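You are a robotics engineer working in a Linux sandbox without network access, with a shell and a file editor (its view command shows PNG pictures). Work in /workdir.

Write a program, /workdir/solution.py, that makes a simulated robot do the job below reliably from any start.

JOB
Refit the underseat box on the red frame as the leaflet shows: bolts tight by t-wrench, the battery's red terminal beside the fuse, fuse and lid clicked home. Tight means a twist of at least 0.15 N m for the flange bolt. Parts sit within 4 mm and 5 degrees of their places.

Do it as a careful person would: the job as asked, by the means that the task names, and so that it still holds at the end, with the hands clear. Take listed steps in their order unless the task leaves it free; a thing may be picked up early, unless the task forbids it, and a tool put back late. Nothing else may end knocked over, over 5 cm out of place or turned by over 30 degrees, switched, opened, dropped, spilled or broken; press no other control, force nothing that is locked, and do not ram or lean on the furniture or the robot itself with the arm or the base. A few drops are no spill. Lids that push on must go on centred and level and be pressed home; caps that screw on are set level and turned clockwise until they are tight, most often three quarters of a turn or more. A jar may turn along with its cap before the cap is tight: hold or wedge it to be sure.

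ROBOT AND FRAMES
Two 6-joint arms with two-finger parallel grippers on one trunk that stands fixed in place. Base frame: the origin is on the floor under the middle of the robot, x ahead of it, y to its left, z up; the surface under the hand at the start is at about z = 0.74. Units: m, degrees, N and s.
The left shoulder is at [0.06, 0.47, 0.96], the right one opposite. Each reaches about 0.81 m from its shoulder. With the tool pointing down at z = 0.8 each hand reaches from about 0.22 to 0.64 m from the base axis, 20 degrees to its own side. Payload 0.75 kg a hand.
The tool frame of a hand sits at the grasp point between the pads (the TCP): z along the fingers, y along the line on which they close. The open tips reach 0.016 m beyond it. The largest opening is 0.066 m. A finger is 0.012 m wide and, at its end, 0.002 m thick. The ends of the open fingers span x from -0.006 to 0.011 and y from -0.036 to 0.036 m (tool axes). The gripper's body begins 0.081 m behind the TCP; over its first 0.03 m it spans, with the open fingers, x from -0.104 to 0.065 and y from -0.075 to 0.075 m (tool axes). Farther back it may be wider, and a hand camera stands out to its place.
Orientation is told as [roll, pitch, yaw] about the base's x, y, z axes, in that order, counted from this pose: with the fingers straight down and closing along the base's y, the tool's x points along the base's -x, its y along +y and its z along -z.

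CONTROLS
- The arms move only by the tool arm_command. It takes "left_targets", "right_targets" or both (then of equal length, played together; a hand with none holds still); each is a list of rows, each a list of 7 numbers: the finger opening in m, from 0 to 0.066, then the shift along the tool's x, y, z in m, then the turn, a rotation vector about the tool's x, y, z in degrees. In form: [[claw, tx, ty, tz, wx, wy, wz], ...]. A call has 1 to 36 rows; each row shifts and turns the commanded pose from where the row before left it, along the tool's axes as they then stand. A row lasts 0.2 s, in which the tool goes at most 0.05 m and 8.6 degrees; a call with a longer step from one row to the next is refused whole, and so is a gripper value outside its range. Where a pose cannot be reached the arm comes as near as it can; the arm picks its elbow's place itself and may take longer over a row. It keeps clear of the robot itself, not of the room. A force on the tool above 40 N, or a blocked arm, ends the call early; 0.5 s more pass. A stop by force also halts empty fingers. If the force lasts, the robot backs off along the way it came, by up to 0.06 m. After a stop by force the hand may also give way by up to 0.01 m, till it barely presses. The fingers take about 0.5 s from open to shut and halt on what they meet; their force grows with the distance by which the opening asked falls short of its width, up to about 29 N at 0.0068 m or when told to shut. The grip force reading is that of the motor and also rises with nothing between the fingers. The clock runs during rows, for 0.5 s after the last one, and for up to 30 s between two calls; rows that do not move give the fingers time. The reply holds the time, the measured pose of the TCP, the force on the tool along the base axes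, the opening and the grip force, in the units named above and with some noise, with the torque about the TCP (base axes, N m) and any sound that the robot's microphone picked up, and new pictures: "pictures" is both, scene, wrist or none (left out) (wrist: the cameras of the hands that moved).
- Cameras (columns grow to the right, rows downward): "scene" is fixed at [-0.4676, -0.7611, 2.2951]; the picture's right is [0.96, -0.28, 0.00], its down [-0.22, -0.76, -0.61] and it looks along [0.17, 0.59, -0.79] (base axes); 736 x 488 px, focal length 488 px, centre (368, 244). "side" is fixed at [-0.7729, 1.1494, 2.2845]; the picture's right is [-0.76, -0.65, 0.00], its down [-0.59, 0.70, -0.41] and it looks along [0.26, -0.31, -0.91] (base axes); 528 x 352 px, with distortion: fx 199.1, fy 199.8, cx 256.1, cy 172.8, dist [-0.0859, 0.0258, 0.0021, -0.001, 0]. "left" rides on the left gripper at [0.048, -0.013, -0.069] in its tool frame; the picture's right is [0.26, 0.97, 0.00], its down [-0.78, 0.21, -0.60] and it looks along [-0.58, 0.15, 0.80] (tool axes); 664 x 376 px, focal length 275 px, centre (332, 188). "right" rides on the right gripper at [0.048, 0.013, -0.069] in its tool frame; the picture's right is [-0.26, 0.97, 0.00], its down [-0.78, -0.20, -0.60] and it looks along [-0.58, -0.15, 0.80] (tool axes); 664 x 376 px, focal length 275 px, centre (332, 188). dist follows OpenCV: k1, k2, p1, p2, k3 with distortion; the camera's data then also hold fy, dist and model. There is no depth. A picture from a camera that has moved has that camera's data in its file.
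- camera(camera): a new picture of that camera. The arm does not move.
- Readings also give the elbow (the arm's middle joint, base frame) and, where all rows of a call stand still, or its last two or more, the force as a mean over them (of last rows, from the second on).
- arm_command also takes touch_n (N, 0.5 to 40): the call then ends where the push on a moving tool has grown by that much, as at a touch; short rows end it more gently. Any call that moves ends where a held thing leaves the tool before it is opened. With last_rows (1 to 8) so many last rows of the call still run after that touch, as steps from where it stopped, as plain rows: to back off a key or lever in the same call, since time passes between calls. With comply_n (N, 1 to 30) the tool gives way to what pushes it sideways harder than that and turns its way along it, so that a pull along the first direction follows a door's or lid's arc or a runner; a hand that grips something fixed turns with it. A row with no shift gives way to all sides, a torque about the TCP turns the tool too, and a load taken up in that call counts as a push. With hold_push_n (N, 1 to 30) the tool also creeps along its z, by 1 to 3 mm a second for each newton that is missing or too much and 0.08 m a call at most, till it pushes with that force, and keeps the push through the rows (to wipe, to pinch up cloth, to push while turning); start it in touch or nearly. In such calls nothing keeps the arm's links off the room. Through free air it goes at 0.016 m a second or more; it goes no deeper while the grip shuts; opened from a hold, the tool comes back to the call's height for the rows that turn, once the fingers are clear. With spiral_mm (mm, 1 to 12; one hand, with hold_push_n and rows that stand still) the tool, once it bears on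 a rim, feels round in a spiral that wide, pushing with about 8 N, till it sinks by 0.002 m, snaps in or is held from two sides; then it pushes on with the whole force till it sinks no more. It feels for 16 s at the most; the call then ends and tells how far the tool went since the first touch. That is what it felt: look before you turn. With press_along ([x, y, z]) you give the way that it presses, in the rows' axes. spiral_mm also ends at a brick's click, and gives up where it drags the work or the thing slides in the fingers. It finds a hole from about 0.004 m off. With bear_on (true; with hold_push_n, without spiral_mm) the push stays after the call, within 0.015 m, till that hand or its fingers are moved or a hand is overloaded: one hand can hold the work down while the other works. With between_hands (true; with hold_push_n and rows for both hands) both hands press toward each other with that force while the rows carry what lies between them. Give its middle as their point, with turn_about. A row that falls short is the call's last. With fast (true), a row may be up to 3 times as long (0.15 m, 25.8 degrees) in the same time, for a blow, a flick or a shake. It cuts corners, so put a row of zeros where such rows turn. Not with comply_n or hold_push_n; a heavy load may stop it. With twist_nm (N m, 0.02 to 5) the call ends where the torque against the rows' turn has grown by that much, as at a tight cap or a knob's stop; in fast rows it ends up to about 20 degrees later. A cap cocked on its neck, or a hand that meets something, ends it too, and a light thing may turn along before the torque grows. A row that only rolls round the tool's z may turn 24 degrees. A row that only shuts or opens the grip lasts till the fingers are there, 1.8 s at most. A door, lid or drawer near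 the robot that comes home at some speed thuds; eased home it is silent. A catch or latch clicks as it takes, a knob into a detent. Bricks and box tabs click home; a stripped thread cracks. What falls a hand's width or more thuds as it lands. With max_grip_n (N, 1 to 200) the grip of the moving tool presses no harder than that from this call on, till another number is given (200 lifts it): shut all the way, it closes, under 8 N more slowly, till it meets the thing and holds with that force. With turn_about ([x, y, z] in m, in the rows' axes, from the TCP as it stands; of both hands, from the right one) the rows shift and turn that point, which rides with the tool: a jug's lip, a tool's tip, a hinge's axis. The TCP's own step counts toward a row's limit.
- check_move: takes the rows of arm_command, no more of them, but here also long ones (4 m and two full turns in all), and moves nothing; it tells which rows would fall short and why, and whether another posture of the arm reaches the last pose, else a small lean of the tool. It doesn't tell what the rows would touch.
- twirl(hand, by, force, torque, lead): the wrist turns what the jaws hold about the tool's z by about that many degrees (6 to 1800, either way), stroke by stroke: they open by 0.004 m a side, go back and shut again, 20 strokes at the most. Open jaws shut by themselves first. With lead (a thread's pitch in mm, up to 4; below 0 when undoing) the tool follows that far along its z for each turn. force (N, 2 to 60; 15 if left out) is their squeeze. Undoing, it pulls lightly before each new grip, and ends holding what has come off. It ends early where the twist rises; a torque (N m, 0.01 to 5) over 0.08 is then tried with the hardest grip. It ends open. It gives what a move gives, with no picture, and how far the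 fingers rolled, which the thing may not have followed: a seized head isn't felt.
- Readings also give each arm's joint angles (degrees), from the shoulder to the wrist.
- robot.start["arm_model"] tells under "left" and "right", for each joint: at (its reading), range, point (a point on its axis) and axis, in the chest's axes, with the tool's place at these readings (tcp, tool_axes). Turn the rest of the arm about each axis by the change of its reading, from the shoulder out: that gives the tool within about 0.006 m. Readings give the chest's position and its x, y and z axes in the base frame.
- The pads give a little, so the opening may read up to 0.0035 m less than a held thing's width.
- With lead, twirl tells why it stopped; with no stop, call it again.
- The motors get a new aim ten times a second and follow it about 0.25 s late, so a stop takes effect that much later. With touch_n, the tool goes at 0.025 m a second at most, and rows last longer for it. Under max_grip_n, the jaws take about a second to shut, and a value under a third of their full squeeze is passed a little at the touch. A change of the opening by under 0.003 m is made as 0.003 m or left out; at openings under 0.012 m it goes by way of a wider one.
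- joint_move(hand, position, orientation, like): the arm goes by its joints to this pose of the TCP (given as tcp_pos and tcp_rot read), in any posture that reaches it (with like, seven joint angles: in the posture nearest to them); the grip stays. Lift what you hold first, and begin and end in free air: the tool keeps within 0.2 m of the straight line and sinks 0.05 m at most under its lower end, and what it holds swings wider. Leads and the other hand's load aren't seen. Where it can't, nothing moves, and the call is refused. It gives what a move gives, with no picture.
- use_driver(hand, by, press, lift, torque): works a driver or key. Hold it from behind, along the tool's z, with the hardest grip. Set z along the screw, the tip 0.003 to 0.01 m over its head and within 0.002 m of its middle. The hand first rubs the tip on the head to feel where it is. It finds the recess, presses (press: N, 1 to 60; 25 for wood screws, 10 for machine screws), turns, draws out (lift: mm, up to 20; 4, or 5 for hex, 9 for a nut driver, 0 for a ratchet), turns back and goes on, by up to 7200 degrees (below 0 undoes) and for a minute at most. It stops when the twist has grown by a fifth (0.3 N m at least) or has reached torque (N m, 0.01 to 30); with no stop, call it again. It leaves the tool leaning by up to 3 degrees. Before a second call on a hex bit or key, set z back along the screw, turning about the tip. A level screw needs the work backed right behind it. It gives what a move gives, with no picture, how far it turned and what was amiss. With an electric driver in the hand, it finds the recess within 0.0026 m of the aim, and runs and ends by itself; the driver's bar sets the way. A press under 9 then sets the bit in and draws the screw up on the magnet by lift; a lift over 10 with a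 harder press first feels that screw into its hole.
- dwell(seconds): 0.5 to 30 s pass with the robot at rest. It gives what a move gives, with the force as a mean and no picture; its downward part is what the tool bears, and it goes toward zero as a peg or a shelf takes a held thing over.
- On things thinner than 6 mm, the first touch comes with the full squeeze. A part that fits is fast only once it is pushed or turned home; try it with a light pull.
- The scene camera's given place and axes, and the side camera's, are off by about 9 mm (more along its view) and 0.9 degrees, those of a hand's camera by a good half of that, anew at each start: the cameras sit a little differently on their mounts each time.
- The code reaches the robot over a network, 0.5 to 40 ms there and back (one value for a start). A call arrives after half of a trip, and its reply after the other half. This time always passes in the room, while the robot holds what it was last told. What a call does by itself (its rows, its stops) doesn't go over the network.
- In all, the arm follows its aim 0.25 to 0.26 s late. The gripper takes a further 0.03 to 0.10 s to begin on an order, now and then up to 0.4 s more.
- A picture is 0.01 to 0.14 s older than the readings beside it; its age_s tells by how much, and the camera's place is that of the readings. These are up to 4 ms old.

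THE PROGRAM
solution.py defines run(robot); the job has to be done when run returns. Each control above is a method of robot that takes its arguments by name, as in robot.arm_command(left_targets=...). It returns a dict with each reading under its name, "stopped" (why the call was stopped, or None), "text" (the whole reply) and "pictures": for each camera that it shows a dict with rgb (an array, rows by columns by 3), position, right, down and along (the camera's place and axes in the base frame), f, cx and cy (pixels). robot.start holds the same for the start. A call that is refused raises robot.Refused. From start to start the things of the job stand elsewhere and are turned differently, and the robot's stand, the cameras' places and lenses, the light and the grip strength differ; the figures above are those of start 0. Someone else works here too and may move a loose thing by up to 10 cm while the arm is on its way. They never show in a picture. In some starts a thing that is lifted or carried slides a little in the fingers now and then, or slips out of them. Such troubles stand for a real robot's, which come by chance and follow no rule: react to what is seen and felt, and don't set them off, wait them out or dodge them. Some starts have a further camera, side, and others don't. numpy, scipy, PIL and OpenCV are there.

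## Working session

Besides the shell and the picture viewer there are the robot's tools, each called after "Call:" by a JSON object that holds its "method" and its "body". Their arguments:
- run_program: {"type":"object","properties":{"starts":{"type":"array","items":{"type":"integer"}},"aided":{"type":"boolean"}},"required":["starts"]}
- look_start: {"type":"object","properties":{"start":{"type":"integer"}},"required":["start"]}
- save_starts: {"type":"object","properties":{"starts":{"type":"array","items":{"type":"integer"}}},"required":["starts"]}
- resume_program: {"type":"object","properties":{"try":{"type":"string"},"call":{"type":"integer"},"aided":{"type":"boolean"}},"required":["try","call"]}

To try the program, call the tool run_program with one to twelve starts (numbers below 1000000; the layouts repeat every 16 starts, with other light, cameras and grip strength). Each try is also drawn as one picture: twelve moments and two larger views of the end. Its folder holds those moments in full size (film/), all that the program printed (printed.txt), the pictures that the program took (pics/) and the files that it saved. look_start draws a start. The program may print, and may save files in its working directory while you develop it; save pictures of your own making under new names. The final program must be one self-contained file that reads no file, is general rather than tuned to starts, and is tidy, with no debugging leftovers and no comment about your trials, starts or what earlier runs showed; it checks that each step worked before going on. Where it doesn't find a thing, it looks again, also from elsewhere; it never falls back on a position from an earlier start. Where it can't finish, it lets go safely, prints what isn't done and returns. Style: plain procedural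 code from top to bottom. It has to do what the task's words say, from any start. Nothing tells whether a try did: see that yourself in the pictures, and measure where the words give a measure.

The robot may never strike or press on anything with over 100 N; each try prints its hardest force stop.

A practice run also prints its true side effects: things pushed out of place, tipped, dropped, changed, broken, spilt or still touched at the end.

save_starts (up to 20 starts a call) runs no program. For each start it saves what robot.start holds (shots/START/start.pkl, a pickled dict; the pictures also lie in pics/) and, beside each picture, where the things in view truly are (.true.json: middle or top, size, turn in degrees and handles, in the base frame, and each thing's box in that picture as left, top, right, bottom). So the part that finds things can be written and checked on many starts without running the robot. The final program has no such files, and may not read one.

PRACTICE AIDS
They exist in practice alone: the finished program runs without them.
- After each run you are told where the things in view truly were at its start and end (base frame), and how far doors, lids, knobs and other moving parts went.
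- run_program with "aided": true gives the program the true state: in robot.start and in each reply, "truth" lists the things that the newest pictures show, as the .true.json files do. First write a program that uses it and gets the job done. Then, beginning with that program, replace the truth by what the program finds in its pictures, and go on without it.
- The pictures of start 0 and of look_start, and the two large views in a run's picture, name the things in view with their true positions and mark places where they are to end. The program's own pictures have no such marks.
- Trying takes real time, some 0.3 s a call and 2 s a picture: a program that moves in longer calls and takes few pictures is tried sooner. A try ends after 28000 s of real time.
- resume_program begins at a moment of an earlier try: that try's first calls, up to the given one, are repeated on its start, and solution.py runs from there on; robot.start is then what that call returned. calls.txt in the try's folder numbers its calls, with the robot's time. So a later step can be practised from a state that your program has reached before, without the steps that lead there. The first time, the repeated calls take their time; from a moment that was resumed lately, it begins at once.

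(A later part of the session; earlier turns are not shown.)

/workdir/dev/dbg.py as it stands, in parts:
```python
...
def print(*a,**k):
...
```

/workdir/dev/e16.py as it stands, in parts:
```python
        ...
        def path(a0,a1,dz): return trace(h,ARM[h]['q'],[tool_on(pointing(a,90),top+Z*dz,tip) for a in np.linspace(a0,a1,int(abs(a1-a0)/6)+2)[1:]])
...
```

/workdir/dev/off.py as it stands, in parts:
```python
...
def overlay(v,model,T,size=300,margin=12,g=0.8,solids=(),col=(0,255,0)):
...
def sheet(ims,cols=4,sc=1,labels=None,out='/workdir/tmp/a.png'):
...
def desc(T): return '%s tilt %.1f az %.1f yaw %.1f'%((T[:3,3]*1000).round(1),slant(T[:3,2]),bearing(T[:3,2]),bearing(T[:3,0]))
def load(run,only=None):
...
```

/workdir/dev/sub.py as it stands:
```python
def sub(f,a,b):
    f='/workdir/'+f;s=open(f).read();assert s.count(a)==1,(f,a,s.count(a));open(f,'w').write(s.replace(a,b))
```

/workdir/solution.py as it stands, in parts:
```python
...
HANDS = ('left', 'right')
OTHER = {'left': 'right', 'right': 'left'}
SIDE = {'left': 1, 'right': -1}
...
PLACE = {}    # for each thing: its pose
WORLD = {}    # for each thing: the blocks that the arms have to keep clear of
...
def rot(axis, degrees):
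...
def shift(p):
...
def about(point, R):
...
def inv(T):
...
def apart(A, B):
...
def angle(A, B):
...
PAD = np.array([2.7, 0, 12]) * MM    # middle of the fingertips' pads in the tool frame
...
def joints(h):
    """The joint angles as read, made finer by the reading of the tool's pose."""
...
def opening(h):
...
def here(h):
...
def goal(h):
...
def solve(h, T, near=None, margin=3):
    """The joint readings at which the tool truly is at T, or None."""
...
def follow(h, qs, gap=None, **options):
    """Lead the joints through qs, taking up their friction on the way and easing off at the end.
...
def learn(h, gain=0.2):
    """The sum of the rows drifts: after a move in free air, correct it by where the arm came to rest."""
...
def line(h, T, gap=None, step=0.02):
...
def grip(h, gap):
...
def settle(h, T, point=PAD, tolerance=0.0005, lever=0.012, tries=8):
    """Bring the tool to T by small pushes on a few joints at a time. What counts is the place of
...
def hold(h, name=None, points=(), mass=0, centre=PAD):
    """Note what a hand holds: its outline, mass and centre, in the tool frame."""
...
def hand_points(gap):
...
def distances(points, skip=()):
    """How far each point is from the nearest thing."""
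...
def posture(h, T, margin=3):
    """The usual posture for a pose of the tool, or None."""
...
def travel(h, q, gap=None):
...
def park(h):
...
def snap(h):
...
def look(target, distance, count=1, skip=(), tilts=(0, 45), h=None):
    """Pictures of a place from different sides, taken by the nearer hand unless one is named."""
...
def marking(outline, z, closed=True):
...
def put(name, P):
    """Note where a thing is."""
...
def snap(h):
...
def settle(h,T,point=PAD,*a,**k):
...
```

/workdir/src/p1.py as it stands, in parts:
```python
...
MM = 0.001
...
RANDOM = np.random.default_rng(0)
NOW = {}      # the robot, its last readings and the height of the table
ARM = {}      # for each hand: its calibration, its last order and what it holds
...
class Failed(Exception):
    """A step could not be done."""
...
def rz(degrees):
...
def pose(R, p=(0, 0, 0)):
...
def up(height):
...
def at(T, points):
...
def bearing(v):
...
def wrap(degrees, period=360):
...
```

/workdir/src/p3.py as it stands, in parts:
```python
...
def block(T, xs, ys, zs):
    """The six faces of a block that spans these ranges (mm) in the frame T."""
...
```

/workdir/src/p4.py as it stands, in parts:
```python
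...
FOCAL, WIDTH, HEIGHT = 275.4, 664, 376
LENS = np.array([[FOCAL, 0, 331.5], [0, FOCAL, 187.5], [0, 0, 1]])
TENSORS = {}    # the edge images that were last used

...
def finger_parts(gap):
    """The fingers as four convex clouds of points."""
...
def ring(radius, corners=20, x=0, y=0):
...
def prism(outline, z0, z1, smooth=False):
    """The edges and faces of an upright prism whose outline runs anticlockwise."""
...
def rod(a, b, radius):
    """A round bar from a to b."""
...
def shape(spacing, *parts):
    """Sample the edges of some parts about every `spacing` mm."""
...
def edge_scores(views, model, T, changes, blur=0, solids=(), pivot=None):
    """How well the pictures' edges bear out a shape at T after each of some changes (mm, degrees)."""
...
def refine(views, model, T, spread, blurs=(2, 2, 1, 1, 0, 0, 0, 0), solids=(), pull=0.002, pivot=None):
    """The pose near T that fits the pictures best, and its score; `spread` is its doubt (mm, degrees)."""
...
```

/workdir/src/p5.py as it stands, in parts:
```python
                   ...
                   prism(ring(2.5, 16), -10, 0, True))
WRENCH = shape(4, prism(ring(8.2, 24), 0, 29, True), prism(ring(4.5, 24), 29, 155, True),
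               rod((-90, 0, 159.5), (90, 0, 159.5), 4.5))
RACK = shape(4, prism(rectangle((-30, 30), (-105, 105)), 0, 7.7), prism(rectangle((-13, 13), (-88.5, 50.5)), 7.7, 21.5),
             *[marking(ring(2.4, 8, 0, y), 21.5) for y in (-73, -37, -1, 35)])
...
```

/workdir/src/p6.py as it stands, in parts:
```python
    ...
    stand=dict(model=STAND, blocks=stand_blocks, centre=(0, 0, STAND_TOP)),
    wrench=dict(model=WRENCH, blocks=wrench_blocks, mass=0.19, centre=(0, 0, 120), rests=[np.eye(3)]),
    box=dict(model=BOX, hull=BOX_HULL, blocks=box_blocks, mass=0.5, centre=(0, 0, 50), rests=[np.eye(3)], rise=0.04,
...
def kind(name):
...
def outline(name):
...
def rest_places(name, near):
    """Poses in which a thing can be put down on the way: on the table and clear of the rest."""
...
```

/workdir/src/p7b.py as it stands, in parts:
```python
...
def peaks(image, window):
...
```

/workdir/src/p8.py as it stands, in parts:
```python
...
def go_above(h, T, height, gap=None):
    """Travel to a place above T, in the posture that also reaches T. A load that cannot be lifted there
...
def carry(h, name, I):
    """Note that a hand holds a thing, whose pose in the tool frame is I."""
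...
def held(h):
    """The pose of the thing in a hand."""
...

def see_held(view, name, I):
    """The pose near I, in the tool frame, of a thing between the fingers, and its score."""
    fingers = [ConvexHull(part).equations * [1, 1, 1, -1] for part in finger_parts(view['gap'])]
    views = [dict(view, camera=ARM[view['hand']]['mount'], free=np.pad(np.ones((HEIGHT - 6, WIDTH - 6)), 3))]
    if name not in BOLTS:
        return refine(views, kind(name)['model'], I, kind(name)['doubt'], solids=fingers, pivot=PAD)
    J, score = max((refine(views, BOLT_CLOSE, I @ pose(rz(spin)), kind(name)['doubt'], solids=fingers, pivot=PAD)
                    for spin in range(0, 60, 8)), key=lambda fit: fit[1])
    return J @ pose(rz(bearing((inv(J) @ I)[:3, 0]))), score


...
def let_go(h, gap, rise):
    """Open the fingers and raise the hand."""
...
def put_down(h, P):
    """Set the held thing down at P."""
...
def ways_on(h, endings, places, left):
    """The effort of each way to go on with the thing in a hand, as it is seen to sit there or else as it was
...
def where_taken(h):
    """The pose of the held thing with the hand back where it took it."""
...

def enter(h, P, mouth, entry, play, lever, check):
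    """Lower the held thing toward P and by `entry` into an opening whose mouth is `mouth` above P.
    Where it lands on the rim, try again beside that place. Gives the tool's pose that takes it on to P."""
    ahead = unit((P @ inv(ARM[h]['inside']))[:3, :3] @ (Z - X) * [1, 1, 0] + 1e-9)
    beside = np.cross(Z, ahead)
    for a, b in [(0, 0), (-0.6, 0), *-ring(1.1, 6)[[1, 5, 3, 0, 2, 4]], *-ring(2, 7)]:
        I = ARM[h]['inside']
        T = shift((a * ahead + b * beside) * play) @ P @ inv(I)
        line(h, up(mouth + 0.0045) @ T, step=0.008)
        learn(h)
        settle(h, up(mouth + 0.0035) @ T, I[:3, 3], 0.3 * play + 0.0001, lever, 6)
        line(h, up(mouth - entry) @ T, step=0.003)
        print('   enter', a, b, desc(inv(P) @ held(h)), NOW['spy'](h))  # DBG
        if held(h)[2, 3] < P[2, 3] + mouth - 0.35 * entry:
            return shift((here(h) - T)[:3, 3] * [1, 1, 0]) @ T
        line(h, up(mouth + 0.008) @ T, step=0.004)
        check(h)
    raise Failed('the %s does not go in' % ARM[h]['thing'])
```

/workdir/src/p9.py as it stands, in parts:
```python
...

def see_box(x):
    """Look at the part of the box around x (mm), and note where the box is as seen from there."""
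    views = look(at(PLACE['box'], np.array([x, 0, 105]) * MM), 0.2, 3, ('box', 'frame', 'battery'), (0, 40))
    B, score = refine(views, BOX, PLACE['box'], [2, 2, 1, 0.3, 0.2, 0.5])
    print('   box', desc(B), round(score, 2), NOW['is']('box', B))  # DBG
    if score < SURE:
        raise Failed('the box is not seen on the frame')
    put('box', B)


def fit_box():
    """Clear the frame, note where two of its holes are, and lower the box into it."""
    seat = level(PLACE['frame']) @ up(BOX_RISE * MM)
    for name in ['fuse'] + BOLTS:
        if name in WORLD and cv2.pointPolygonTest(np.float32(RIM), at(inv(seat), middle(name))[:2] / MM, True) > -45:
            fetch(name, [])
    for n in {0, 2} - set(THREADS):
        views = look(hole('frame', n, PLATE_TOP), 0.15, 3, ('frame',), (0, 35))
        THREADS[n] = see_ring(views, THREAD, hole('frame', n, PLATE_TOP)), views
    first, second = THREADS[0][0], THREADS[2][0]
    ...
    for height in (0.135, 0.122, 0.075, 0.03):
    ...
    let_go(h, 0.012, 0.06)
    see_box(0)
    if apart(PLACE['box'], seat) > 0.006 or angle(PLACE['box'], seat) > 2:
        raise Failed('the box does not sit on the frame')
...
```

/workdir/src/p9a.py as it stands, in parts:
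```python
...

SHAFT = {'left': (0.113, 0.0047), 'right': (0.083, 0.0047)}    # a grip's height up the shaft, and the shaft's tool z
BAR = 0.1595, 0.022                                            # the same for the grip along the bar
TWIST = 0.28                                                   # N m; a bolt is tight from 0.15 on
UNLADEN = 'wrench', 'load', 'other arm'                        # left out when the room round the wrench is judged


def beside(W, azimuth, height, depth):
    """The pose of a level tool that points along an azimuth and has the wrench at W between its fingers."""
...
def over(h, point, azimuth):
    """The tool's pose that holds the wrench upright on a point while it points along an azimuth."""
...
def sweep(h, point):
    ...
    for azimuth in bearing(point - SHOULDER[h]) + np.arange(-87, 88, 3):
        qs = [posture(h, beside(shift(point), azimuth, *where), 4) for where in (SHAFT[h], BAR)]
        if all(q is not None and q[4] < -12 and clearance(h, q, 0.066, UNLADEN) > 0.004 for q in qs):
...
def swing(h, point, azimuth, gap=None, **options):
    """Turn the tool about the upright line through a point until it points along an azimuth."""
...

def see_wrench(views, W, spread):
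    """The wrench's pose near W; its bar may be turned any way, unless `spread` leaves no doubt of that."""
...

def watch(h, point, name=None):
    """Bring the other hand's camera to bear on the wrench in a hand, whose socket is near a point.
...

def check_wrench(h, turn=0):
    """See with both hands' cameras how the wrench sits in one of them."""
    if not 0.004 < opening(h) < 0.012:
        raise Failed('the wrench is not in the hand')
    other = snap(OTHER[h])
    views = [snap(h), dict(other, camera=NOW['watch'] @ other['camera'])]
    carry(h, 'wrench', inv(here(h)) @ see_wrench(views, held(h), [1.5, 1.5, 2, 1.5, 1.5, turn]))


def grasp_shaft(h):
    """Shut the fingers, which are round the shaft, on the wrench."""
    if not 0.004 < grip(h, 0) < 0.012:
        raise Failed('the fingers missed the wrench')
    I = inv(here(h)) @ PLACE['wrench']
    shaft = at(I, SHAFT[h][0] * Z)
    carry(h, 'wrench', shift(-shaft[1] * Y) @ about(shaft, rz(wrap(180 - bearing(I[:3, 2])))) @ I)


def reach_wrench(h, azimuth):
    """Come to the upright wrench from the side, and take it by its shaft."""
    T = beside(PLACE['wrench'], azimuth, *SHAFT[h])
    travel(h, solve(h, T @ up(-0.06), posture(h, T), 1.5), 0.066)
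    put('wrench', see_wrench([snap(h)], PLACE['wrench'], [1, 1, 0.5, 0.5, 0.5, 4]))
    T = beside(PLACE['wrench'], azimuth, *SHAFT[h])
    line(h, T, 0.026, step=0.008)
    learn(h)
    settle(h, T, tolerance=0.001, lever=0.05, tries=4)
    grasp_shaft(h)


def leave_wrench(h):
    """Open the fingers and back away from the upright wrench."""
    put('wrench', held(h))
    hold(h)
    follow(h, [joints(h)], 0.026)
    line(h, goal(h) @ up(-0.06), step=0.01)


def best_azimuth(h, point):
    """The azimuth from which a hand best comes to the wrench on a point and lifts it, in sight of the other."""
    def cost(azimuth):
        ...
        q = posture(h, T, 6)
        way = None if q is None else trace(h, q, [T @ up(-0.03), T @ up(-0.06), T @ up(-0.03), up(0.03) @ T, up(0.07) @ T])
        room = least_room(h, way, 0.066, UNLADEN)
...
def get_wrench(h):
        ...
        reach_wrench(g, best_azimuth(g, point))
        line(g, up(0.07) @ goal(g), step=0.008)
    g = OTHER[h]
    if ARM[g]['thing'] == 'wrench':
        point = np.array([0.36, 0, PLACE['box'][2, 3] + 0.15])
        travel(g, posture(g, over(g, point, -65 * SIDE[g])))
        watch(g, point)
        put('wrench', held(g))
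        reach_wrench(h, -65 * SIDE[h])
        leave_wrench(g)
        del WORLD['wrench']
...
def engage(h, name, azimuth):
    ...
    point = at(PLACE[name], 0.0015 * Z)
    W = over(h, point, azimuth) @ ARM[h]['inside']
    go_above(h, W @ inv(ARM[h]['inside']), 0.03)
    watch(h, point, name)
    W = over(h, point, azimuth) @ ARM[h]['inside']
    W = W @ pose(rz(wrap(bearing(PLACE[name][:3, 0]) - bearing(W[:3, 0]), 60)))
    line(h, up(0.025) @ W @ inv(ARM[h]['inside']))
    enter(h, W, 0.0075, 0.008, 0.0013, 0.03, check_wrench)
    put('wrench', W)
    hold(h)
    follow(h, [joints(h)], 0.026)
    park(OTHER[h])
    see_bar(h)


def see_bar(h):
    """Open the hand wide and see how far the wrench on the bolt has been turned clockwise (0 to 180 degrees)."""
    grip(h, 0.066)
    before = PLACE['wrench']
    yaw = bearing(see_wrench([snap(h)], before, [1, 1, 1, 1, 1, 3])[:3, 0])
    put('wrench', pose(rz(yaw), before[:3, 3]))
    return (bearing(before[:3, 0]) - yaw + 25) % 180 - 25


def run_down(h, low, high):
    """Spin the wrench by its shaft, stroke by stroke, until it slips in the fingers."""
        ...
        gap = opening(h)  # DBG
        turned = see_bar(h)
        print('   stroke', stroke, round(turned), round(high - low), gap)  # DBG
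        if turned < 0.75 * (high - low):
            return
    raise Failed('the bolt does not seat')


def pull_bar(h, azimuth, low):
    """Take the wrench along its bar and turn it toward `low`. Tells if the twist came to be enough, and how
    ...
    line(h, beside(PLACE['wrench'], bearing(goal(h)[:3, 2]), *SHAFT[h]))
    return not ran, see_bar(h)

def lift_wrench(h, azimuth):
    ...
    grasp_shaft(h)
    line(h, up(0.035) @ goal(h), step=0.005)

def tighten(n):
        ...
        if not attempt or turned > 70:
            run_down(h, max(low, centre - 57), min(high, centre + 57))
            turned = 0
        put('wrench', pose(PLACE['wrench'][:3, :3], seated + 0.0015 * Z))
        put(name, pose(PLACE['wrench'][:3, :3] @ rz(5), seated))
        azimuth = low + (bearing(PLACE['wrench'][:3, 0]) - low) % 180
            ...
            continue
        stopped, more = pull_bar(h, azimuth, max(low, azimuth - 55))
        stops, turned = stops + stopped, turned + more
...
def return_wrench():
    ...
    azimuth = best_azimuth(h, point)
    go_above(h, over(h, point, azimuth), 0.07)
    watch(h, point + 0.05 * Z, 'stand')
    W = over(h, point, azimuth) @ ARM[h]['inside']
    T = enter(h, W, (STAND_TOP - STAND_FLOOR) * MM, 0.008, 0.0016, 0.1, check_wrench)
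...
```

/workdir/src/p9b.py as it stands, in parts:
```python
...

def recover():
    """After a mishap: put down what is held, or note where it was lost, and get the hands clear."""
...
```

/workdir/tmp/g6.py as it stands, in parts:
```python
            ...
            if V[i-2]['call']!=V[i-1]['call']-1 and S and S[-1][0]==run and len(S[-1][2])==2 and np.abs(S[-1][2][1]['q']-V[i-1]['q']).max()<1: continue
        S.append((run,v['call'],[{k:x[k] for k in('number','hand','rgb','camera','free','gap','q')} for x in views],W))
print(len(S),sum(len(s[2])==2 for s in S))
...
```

View /workdir/tmp/a.png

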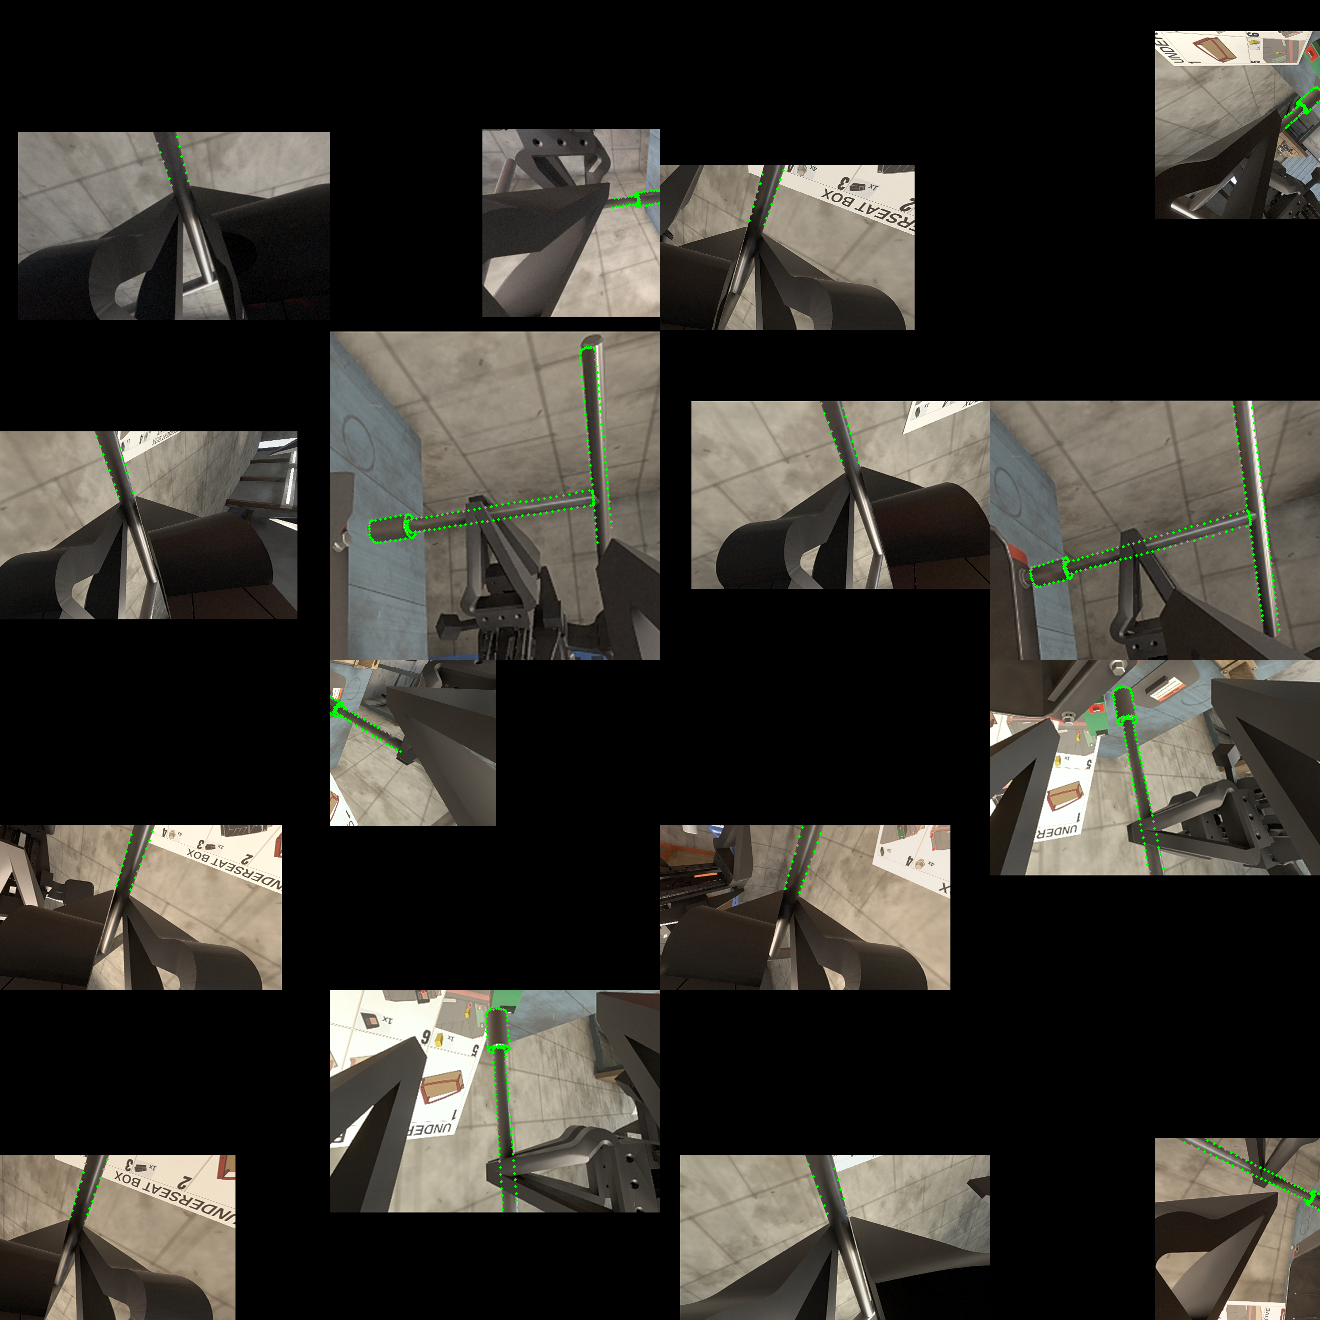

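```bash
cd /workdir && export OMP_NUM_THREADS=1; cat >> dev/off.py <<'E'
import builtins
pr=builtins.print
def quiet():
    builtins.print=lambda *a,**k:None;NOW['is']=lambda *a:'';NOW['spy']=lambda *a:''
E
cat > tmp/ed.py <<'E'
exec(open('/workdir/dev/sub.py').read())
s=open('src/p9a.py').read()
a=s.index('def see_wrench');b=s.index('def watch')
s=s[:a]+'''def see_wrench(views, W, spread, solids=(), slid=0):
    """The wrench's pose near W. It may have slid down by `slid` mm, and its bar may be turned any way
    unless `spread` leaves no doubt of that."""
    def evidence(W, drops, blur):
        scores, weight = edge_scores(views, WRENCH, W, -np.outer(drops, [*W[:3, 2], 0, 0, 0]), blur, solids)
        return (scores - 0.1) * weight

    W = refine(views, STEM, W, np.multiply(spread, [1, 1, 0, 1, 1, 0]), (3, 2, 1), solids)[0]
    yaws, drops = np.arange(-90, 90, 4) if spread[5] else [0], np.arange(-3, slid + 4, 1.5)
    table = np.float32([evidence(W @ pose(rz(yaw)), drops, 2) for yaw in yaws])
    fits = [refine(views, WRENCH, W @ pose(rz(yaws[i]), -drops[j] * MM * Z), np.multiply(spread, 0.7), (2, 1, 1, 0, 0), solids)
            for i, j in peaks(table - table.min() + 1, 5)[:4]]
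    W, score = max(fits, key=lambda fit: evidence(fit[0], [0], 0)[0])
    print('   wrench', desc(W), round(score, 2), NOW['is']('wrench', W))  # DBG
    if score < 0.18:
        raise Failed('the wrench is not seen')
    return W


'''+s[b:]
open('src/p9a.py','w').write(s)
sub('src/p5.py','''WRENCH = shape(4, prism(ring(8.2, 24), 0, 29, True), prism(ring(4.5, 24), 29, 155, True),
               rod((-90, 0, 159.5), (90, 0, 159.5), 4.5))''','''STEM_PARTS = prism(ring(8.2, 24), 0, 29, True), prism(ring(4.5, 24), 29, 155, True)
STEM, WRENCH = shape(4, *STEM_PARTS), shape(4, *STEM_PARTS, rod((-90, 0, 159.5), (90, 0, 159.5), 4.5))''')
sub('src/p8.py','''def see_held(view, name, I):
    """The pose near I, in the tool frame, of a thing between the fingers, and its score."""
    fingers = [ConvexHull(part).equations * [1, 1, 1, -1] for part in finger_parts(view['gap'])]
    views = [dict(view, camera=ARM[view['hand']]['mount'], free=np.pad(np.ones((HEIGHT - 6, WIDTH - 6)), 3))]
''','''def finger_solids(T, gap):
    return [ConvexHull(at(T, part)).equations * [1, 1, 1, -1] for part in finger_parts(gap)]


def see_held(view, name, I):
    """The pose near I, in the tool frame, of a thing between the fingers, and its score."""
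    fingers = finger_solids(np.eye(4), view['gap'])
    views = [dict(view, camera=ARM[view['hand']]['mount'], free=WHOLE)]
''')
sub('src/p4.py','''TENSORS = {} ''','''WHOLE = np.pad(np.ones((HEIGHT - 6, WIDTH - 6)), 3)
TENSORS = {} ''')
E
python tmp/ed.py; sed -i "s/'free','gap','q')/'free','gap','q','tool')/" tmp/g6.py; python tmp/g6.py; cat > tmp/g7.py <<'E'
import sys;sys.path.insert(0,'/workdir/dev')
from off import *
S=pickle.load(open('/workdir/tmp/wr.pkl','rb'));quiet()
bad=[];t0=time.process_time();E=[]
mode=sys.argv[1]
for run,c,views,W in S:
    if (len(views)==1)!=(mode=='open'): continue
    if mode=='open': W0=W@pose(rz(RANDOM.uniform(-90,90)));a=([1,1,1,1,1,3],)
    else:
        W0=W@pose(rz(RANDOM.uniform(-5,5)),Z*RANDOM.uniform(0,0.02));a=([1.5,1.5,2,1.5,1.5,4],finger_solids(views[0]['tool'],views[0]['gap']),40)
        views=[dict(views[0],free=WHOLE)]+views[1:int(mode)]
    try: P=see_wrench(views,W0,*a)
    except Failed: P=W0@up(0.1)
    e=wrap(bearing(P[:3,0])-bearing(W[:3,0]),180);dz=(P-W)[2,3]*1000;E.append((e,dz))
    if abs(e)>4 or abs(dz)>5: pr(mode,run,c,'e %.0f dz %.1f'%(e,dz),end='; ');bad.append((views,W,P))
pr('\n',mode,len(E),len(bad),np.median(np.abs(E),0),'cpu',time.process_time()-t0)
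if bad: sheet([overlay(v,WRENCH,P,250) for views,W,P in bad[:10] for v in views],5,out='/workdir/tmp/a_%s.png'%mode)
E
python tmp/g7.py open & (python tmp/g7.py 1; python tmp/g7.py 2); wait
```

```text
423 72
1 048_start0 24 e 70 dz 8.4; 1 048_start0 177 e 42 dz 12.6; 1 048_start0 181 e 77 dz 12.7; 1 048_start0 334 e -87 dz -1.6; 1 048_start0 348 e 6 dz 17.9; 1 048_start0 352 e 0 dz 10.7; 1 048_start0 515 e -50 dz 11.3; 1 048_start0 519 e 49 dz 12.1; 1 048_start0 652 e 4 dz 8.8; 1 048_start0 656 e -8 dz 16.0; 1 048_start0 693 e -62 dz 14.0; 1 052_start1 453 e -8 dz 5.7; 1 052_start1 457 e -39 dz 4.8; 1 052_start1 586 e -70 dz 17.8; 1 052_start1 590 e 78 dz 13.0; 1 052_start1 628 e 32 dz -2.3; 1 052_start1 632 e 68 dz 1.0; 1 052_start1 776 e -73 dz 15.6; 1 052_start1 780 e 75 dz 19.0; 1 052_start1 814 e 24 dz 14.8; 1 052_start1 828 e -29 dz 2.7; 1 052_start1 832 e -68 dz 5.8; 1 052_start1 959 e -48 dz 1.6; 1 052_start1 963 e -38 dz 3.5; 1 052_start1 997 e 19 dz 1.9; 1 052_start1 1001 e 5 dz 2.4; 1 052_start1 1101 e 22 dz 0.7; 1 052_start1 1105 e -21 dz 14.8; 1 052_start1 1258 e 57 dz -0.0; 1 052_start1 1342 e -53 dz 4.6; 1 052_start1 1355 e 16 dz 8.0; 1 052_start1 1359 e -74 dz 12.2; 1 052_start2 493 e -35 dz 13.4; 1 052_start2 497 e 54 dz 15.8; 1 052_start2 675 e 75 dz 13.5; 1 052_start2 679 e 2 dz 6.2; 1 052_start2 717 e -36 dz 5.0; 1 052_start2 721 e 79 dz 18.3; 1 052_start2 853 e -13 dz 15.0; 1 052_start2 857 e -11 dz -1.5; 1 052_start2 895 e -60 dz 3.0; 1 052_start2 911 e -48 dz 16.5; 1 052_start2 915 e 8 dz 17.0; 1 052_start2 1041 e 10 dz 8.9; 1 052_start2 1045 e -49 dz 13.0; 1 052_start2 1079 e 66 dz 2.9; 1 052_start2 1083 e 64 dz 3.5; 1 052_start2 1229 e 69 dz 1.3; 1 052_start3 463 e -85 dz 17.6; 1 052_start3 467 e -41 dz 12.4; 1 052_start3 598 e 50 dz 8.6; 1 052_start3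 602 e 85 dz 10.2; 1 052_start3 649 e -58 dz 1.1; 1 052_start3 653 e 59 dz 4.5; 1 052_start3 823 e -11 dz 10.1; 1 052_start3 827 e -82 dz 7.4; 1 052_start3 971 e -61 dz 6.5; 1 052_start3 984 e -84 dz 2.9; 1 052_start3 988 e -22 dz 4.6; 1 052_start3 1123 e 84 dz 2.8; 1 052_start3 1127 e -85 dz 0.2; 1 052_start3 1163 e -26 dz 2.9; 1 052_start3 1318 e 41 dz 9.2; 1 052_start3 1332 e 47 dz 15.0; 1 052_start3 1336 e 38 dz 3.4; 1 052_start6 481 e -43 dz -0.6; 1 052_start6 485 e 12 dz 1.5; 
 1 72 67 [44.9694  6.3763] cpu 6.176749189000001
2 048_start0 334 e 2 dz 5.5; 2 048_start0 519 e -38 dz 0.7; 2 052_start1 457 e 45 dz -1.0; 2 052_start1 590 e 59 dz 0.1; 2 052_start1 628 e -6 dz -1.6; 2 052_start1 632 e -85 dz -1.1; 2 052_start1 780 e -76 dz 19.1; 2 052_start1 963 e -22 dz 0.2; 2 052_start1 1101 e -19 dz -0.6; 2 052_start1 1117 e -6 dz -1.6; 2 052_start1 1258 e -39 dz -0.1; 2 052_start2 497 e -32 dz 0.5; 2 052_start2 721 e -47 dz 17.1; 2 052_start2 915 e -52 dz 12.9; 2 052_start2 1244 e -1 dz 102.0; 2 052_start3 467 e 37 dz 12.9; 2 052_start3 602 e 35 dz 11.0; 2 052_start3 649 e -27 dz -0.3; 2 052_start3 653 e 71 dz 0.2; 2 052_start3 827 e -20 dz -0.8; 2 052_start3 988 e 76 dz -0.3; 2 052_start3 1163 e -11 dz -0.5; 2 052_start3 1167 e -6 dz -2.6; 2 052_start3 1332 e -5 dz 3.3; 2 052_start6 485 e 24 dz 0.2; 
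 2 72 25 [0.9184 0.5318] cpu 16.591346034
open 052_start2 624 e -68 dz 2.5; open 052_start2 654 e -63 dz -0.3; open 052_start2 990 e 7 dz 0.4; open 052_start2 1032 e 7 dz -0.3; open 052_start2 1175 e 9 dz -1.2; open 052_start3 1006 e -63 dz -0.5; open 052_start3 1153 e -5 dz 2.7; 
 open 351 7 [0.3648 1.7608] cpu 33.257213953
```

View /workdir/tmp/a_open.png

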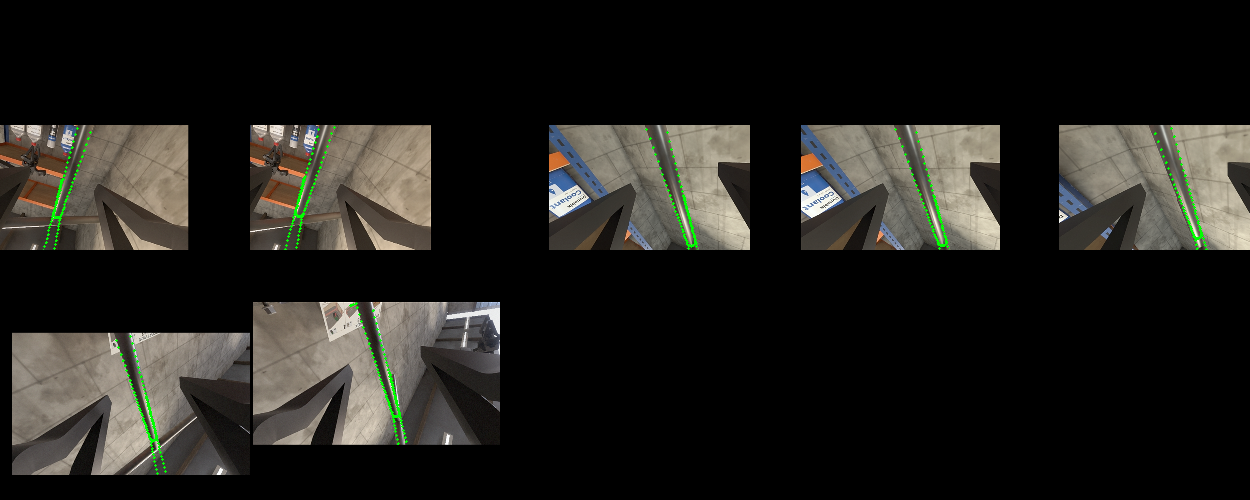

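```bash
cd /workdir && export OMP_NUM_THREADS=1; cat > tmp/ed.py <<'E'
exec(open('/workdir/dev/sub.py').read())
sub('src/p9a.py','''        scores, weight = edge_scores(views, WRENCH, W, -np.outer(drops, [*W[:3, 2], 0, 0, 0]), blur, solids)
        return (scores - 0.1) * weight
''','''        changes, stem = -np.outer(drops, [*W[:3, 2], 0, 0, 0]), block(W, (-6.5, 6.5), (-6.5, 6.5), (0, 154))
        return sum((scores - 0.05) * weight for scores, weight in (
            edge_scores(views, STEM, W, changes, blur, solids), edge_scores(views, HANDLE, W, changes, blur, [stem, *solids])))
''')
sub('src/p5.py','''STEM_PARTS = prism(ring(8.2, 24), 0, 29, True), prism(ring(4.5, 24), 29, 155, True)
STEM, WRENCH = shape(4, *STEM_PARTS), shape(4, *STEM_PARTS, rod((-90, 0, 159.5), (90, 0, 159.5), 4.5))''','''WRENCH_PARTS = (prism(ring(8.2, 24), 0, 29, True), prism(ring(4.5, 24), 29, 155, True),
                rod((-90, 0, 159.5), (90, 0, 159.5), 4.5))
WRENCH, STEM, HANDLE = shape(4, *WRENCH_PARTS), shape(4, *WRENCH_PARTS[:2]), shape(4, WRENCH_PARTS[2])''')
E
python tmp/ed.py; python tmp/g7.py open & (python tmp/g7.py 2); wait
```

```text
2 048_start0 334 e 2 dz 5.5; 2 048_start0 519 e -38 dz 0.7; 2 052_start1 457 e -48 dz -1.1; 2 052_start1 632 e 15 dz -1.1; 2 052_start1 776 e 5 dz -0.5; 2 052_start1 780 e -76 dz 19.1; 2 052_start1 832 e 6 dz -0.3; 2 052_start1 963 e 80 dz -1.1; 2 052_start1 1101 e -19 dz -0.6; 2 052_start1 1117 e -5 dz -1.6; 2 052_start1 1258 e -18 dz -0.7; 2 052_start2 497 e 28 dz 0.5; 2 052_start2 721 e 13 dz 17.1; 2 052_start2 915 e -52 dz 12.9; 2 052_start2 1244 e -1 dz 102.0; 2 052_start3 467 e 43 dz 13.0; 2 052_start3 602 e 13 dz 11.2; 2 052_start3 649 e -27 dz -0.3; 2 052_start3 653 e 73 dz 0.1; 2 052_start3 827 e 25 dz -0.9; 2 052_start3 988 e 76 dz -0.3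; 2 052_start3 1163 e -11 dz -0.5; 2 052_start3 1167 e -6 dz -1.9; 2 052_start3 1332 e -5 dz 3.3; 2 052_start6 485 e -34 dz -0.1; 
 2 72 25 [0.9717 0.5387] cpu 18.983631849
open 052_start2 1032 e -45 dz -0.0; open 052_start2 1068 e -82 dz -2.2; open 052_start2 1175 e 19 dz 1.6; open 052_start3 583 e -6 dz 2.3; open 052_start3 1006 e -8 dz 3.2; 
 open 351 5 [0.3429 1.7448] cpu 38.888573676
```

```bash
cd /workdir && export OMP_NUM_THREADS=1; cat > tmp/ed.py <<'E'
exec(open('/workdir/dev/sub.py').read())
p='src/p9a.py'
sub(p,'''SHAFT = {'left': (0.113, 0.0047), 'right': (0.083, 0.0047)}    # a grip's height up the shaft, and the shaft's tool z
BAR = 0.1595, 0.022                                            # the same for the grip along the bar
TWIST = 0.28                                                   # N m; a bolt is tight from 0.15 on
UNLADEN = 'wrench', 'load', 'other arm'                        # left out when the room round the wrench is judged
''','''SHAFT = 0.113, 0.0047                      # the height of the grip on the shaft, and the shaft's tool z in it
BAR = 0.1595, 0.022                        # the same for the grip along the bar
TWIST = 0.28                               # N m; a bolt is tight from 0.15 on
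UNLADEN = 'wrench', 'load', 'other arm'    # left out when the room round the wrench is judged
''')
s=open(p).read()
a=s.index('def watch');b=s.index('def leave_wrench')
s=s[:a]+'''def check_wrench(h, turn=0):
    """See with both hands' cameras how the wrench sits in one of them: it may have slid or swung."""
    if not 0.004 < opening(h) < 0.012:
        raise Failed('the wrench is not in the hand')
    other, T, swings = snap(OTHER[h]), here(h), np.arange(-40, 41, 2)
    views = [snap(h), dict(other, camera=NOW['watch'] @ other['camera'])]
    fingers, pads = finger_solids(T, opening(h)), at(T, [PAD[0], 0, SHAFT[1]])
    scores = edge_scores(views, STEM, held(h), np.outer(swings, [0, 0, 0, *T[:3, 1]]), 2, fingers, pads)[0]
    W = about(pads, rot(T[:3, 1], swings[np.argmax(scores - 0.002 * np.abs(swings))])) @ held(h)
    slack = (BAR[0] - at(inv(W), pads)[2]) / MM
    carry(h, 'wrench', inv(T) @ see_wrench(views, W, [1.5, 1.5, 2, 1.5, 1.5, turn], fingers, slack))


def watch_bar(h):
    """Have the other hand look down on the wrench in a hand."""
    NOW['watch'] = np.eye(4)
    if look(at(held(h), 0.13 * Z), 0.25, 1, (), (25, 62), OTHER[h]):
        check_wrench(h, 4)
    park(OTHER[h])


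def watch_socket(h, point, name):
    """Have the other hand watch the socket near a point. The thing there shows by how much its camera is off."""
    views = look(point + 0.04 * Z, 0.17, 1, (), (50, 90), OTHER[h])
    if not views:
        raise Failed('the %s hand cannot watch the wrench' % OTHER[h])
    P, score = refine(views, kind(name)['model'], PLACE[name], [0.8, 0.8, 0.8, 0, 0, 1], (1, 1, 0, 0, 0))
    print('   watch', ((P - PLACE[name])[:3, 3] * 1000).round(1), round(score, 2), [np.linalg.norm(v['camera'][:3, 3] - point).round(3) for v in views])  # DBG
    NOW['watch'] = shift((PLACE[name] - P)[:3, 3] * (score > 0.15))
    check_wrench(h)


def grasp_shaft(h):
    """Shut the fingers, which are round the shaft, on the wrench."""
    if not 0.004 < grip(h, 0) < 0.012:
        raise Failed('the fingers missed the wrench')
    I = inv(here(h)) @ PLACE['wrench']
    shaft = at(I, at(inv(I), PAD) * Z)
    carry(h, 'wrench', shift(-shaft[1] * Y) @ about(shaft, rz(wrap(180 - bearing(I[:3, 2])))) @ I)


def reach_wrench(h, azimuth, height=SHAFT[0]):
    """Come to the upright wrench from the side, and take it by its shaft."""
    T = beside(PLACE['wrench'], azimuth, height, SHAFT[1])
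    travel(h, solve(h, T @ up(-0.06), posture(h, T), 1.5), 0.066)
    put('wrench', see_wrench([snap(h)], PLACE['wrench'], [1, 1, 0.5, 0.5, 0.5, 0]))
    T = beside(PLACE['wrench'], azimuth, height, SHAFT[1])
    line(h, T, 0.026, step=0.008)
    learn(h)
    settle(h, T, tolerance=0.001, lever=0.05, tries=4)
    grasp_shaft(h)


'''+s[b:]
s=s.replace('*SHAFT[h]','*SHAFT').replace('SHAFT[h][0]','SHAFT[0]').replace('(SHAFT[h], BAR)','(SHAFT, BAR)')
open(p,'w').write(s)
sub(p,'''    fits = [refine(views, WRENCH, W @ pose(rz(yaws[i]), -drops[j] * MM * Z), np.multiply(spread, 0.7), (2, 1, 1, 0, 0), solids)
            for i, j in peaks(table - table.min() + 1, 5)[:4]]
    W, score = max(fits, key=lambda fit: evidence(fit[0], [0], 0)[0])
''','''    table -= np.add.outer(0.05 * np.abs(yaws), 0.15 * np.abs(drops))
    fits = [refine(views, WRENCH, W @ pose(rz(yaws[i]), -drops[j] * MM * Z), np.multiply(spread, 0.7), (2, 1, 1, 0, 0), solids)
            for i, j in peaks(table - table.min() + 1, 5)[:4]]
    W, score = max(fits, key=lambda fit: evidence(fit[0], [0], 0)[0] - 0.05 * angle(fit[0], W) - 150 * apart(fit[0], W))
''')
sub(p,'''        point = np.array([0.36, 0, PLACE['box'][2, 3] + 0.15])
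        travel(g, posture(g, over(g, point, -65 * SIDE[g])))
        watch(g, point)
        put('wrench', held(g))
        reach_wrench(h, -65 * SIDE[h])
''','''        point = np.array([0.36, 0, PLACE['box'][2, 3] + 0.18])
        travel(g, posture(g, over(g, point, -65 * SIDE[g])))
        watch_bar(g)
        put('wrench', held(g))
        reach_wrench(h, -65 * SIDE[h], min(at(inv(ARM[g]['inside']), PAD)[2] - 0.032, SHAFT[0]))
''')
sub(p,"line(g, up(0.07) @ goal(g), step=0.008)","line(g, up(0.1) @ goal(g), step=0.008)")
sub(p,"up(0.03) @ T, up(0.07) @ T])","up(0.04) @ T, up(0.1) @ T])")
sub(p,'''    W = over(h, point, azimuth) @ ARM[h]['inside']
    go_above(h, W @ inv(ARM[h]['inside']), 0.03)
    watch(h, point, name)
    W = over(h, point, azimuth) @ ARM[h]['inside']
    W = W @ pose(rz(wrap(bearing(PLACE[name][:3, 0]) - bearing(W[:3, 0]), 60)))
    line(h, up(0.025) @ W @ inv(ARM[h]['inside']))
    enter(h, W, 0.0075, 0.008, 0.0013, 0.03, check_wrench)
    put('wrench', W)
    hold(h)
    follow(h, [joints(h)], 0.026)
    park(OTHER[h])
    see_bar(h)
''','''    go_above(h, over(h, point, azimuth), 0.075)
    watch_bar(h)
    W = over(h, point, azimuth) @ ARM[h]['inside']
    W = W @ pose(rz(wrap(bearing(PLACE[name][:3, 0]) - bearing(W[:3, 0]), 60)))
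    line(h, up(0.03) @ W @ inv(ARM[h]['inside']), step=0.01)
    watch_socket(h, point, name)
    enter(h, W, 0.0075, 0.008, 0.0013, 0.03, check_wrench, (11, -11, 23, -23))
    put('wrench', pose(rz(bearing(held(h)[:3, 0])), point))
    hold(h)
    follow(h, [joints(h)], 0.026)
    park(OTHER[h])
    line(h, beside(PLACE['wrench'], bearing(goal(h)[:3, 2]), *SHAFT))
    see_bar(h, name)
''')
sub(p,'''def see_bar(h):
    """Open the hand wide and see how far the wrench on the bolt has been turned clockwise (0 to 180 degrees)."""
    grip(h, 0.066)
    before = PLACE['wrench']
    yaw = bearing(see_wrench([snap(h)], before, [1, 1, 1, 1, 1, 3])[:3, 0])
    put('wrench', pose(rz(yaw), before[:3, 3]))
    return (bearing(before[:3, 0]) - yaw + 25) % 180 - 25
''','''def see_bar(h, name, azimuth=None):
    """Open the hand wide and note how the wrench and the bolt under it are turned, if need be as also seen
    from another azimuth. Gives the bar's bearing."""
    grip(h, 0.066)
    views = [snap(h)]
    if azimuth is not None:
        swing(h, PLACE['wrench'][:3, 3], azimuth)
        views.append(snap(h))
    yaw = bearing(see_wrench(views, PLACE['wrench'], [1, 1, 1, 1, 1, 3])[:3, 0])
    put('wrench', pose(rz(yaw), PLACE['wrench'][:3, 3]))
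    put(name, pose(rz(yaw + 5), PLACE[name][:3, 3]))
    return yaw


def clockwise(before, after):
    """How far the bar has been turned between two of its bearings."""
    return (before - after + 25) % 180 - 25
''')
sub(p,'def run_down(h, low, high):','def run_down(h, name, low, high):')
sub(p,'''        line(h, beside(PLACE['wrench'], bearing(goal(h)[:3, 2]), *SHAFT))
        swing(h, point, high, 0.026)
''','''        before = bearing(PLACE['wrench'][:3, 0])
        swing(h, point, high, 0.026)
''')
sub(p,'''        turned = see_bar(h)
        print('   stroke', stroke, round(turned), round(high - low), gap)  # DBG
        if turned < 0.75 * (high - low):
            return
''','''        short = clockwise(before, see_bar(h, name)) < 0.75 * (high - low)
        print('   stroke', stroke, round(clockwise(before, bearing(PLACE['wrench'][:3, 0]))), round(high - low), gap)  # DBG
        if short and clockwise(before, see_bar(h, name, low + 50)) < 0.75 * (high - low):
            return
''')
sub(p,'def pull_bar(h, azimuth, low):','def pull_bar(h, name, azimuth, low):')
sub(p,"    return not ran, see_bar(h)","    return not ran, clockwise(azimuth, see_bar(h, name, azimuth + 5))")
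sub(p,"line(h, up(0.035) @ goal(h), step=0.005)","line(h, up(0.075) @ goal(h), step=0.005)")
sub(p,"run_down(h, max(low","run_down(h, name, max(low")
sub(p,"put(name, pose(PLACE['wrench'][:3, :3] @ rz(5), seated))","put(name, pose(PLACE[name][:3, :3], seated))")
sub(p,"pull_bar(h, azimuth, max","pull_bar(h, name, azimuth, max")
sub(p,'''    go_above(h, over(h, point, azimuth), 0.07)
    watch(h, point + 0.05 * Z, 'stand')
''','''    go_above(h, over(h, point, azimuth), 0.115)
    watch_bar(h)
    line(h, up(0.07) @ over(h, point, azimuth), step=0.01)
    watch_socket(h, point + 0.05 * Z, 'stand')
''')
sub('src/p8.py','''def enter(h, P, mouth, entry, play, lever, check):
    """Lower the held thing toward P and by `entry` into an opening whose mouth is `mouth` above P.
    Where it lands on the rim, try again beside that place. Gives the tool's pose that takes it on to P."""''','''def enter(h, P, mouth, entry, play, lever, check, turns=()):
    """Lower the held thing toward P and by `entry` into an opening whose mouth is `mouth` above P. Where it
    lands on the rim, try again turned or beside that place. Gives the tool's pose that takes it on to P."""''')
sub('src/p8.py','''    for a, b in [(0, 0), (-0.6, 0), *-ring(1.1, 6)[[1, 5, 3, 0, 2, 4]], *-ring(2, 7)]:
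        I = ARM[h]['inside']
        T = shift((a * ahead + b * beside) * play) @ P @ inv(I)
''','''    around = [(-a, -b, 0) for a, b in [*ring(1.1, 6)[[1, 5, 3, 0, 2, 4]], *ring(2, 7)]]
    for a, b, turn in [(0, 0, 0), (-0.6, 0, 0), *[(-0.3, 0, turn) for turn in turns], *around]:
        I = ARM[h]['inside']
        T = shift((a * ahead + b * beside) * play) @ P @ pose(rz(turn)) @ inv(I)
''')
sub('src/p8.py',"print('   enter', a, b,","print('   enter', round(a, 1), round(b, 1), turn,")
sub('src/p5.py','''RACK = shape(''','''WRENCH_HULL = shape(10, marking(ring(8.2, 8), -45), prism(ring(7, 4), -45, 155), WRENCH_PARTS[2])    # with room to slide
RACK = shape(''')
sub('src/p6.py','wrench=dict(model=WRENCH, blocks','wrench=dict(model=WRENCH, hull=WRENCH_HULL, blocks')
sub('src/p9.py','''def see_box(x):''','''def see_box(x, tilt=0.3):''')
sub('src/p9.py','''[2, 2, 1, 0.3, 0.2, 0.5])''','''[2, 2, 3 * tilt, tilt, 0.7 * tilt, 0.5])''')
sub('src/p9.py','''    see_box(0)
    if apart(PLACE['box'], seat) > 0.006 or angle(PLACE['box'], seat) > 2:''','''    see_box(0, 0.8)
    if apart(PLACE['box'], seat) > 0.006 or angle(PLACE['box'], seat) > 2 or PLACE['box'][2, 3] > seat[2, 3] + 0.003:''')
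s=open('src/p9b.py').read()
a=s.index('def recover');b=s.index('STEPS =')
s=s[:a]+'''def set_down(h):
    """Lower the held thing straight down onto whatever is under it, and let go."""
    name = ARM[h]['thing']
    points = np.r_[at(held(h), kind(name).get('body', outline(name))), at(here(h), hand_points(opening(h)))]
    drop = next(z for z in np.arange(0, 1, 0.002) if distances(points - z * Z).min() < 0.001)
    line(h, up(-drop) @ here(h), step=0.005)
    put(name, held(h))
    let_go(h, min(opening(h) + 0.012, 0.066), 0.03)


def recover():
    """After a mishap: put down what is held, or note where it was lost, and get the hands clear."""
    for name in ('unseen', 'astray'):
        WORLD.pop(name, None)
    for h in HANDS:
        name = ARM[h]['thing']
        if name and opening(h) < 0.0015:
            PLACE[name] = up(NOW['table'] - held(h)[2, 3]) @ held(h)
            hold(h)
        elif name and name != 'wrench':
            try:
                places = rest_places(name, held(h)[:3, 3])
                put_down(h, (places + [where_taken(h)])[ways_on(h, [], places, 0).argmin()])
            except Failed:
                if ARM[h]['thing']:
                    set_down(h)
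        if not ARM[h]['thing']:
            grip(h, min(opening(h) + 0.012, 0.066))
            park(h)


'''+s[b:]
open('src/p9b.py','w').write(s)
sub('src/p6.py','hull=WRENCH_HULL, blocks',"hull=WRENCH_HULL, body=WRENCH['points'],\n                blocks")
E
python tmp/ed.py; dev/mk.sh dbg stop; python -m pyflakes solution.py 2>/dev/null | head
```

```text
(no output)
```

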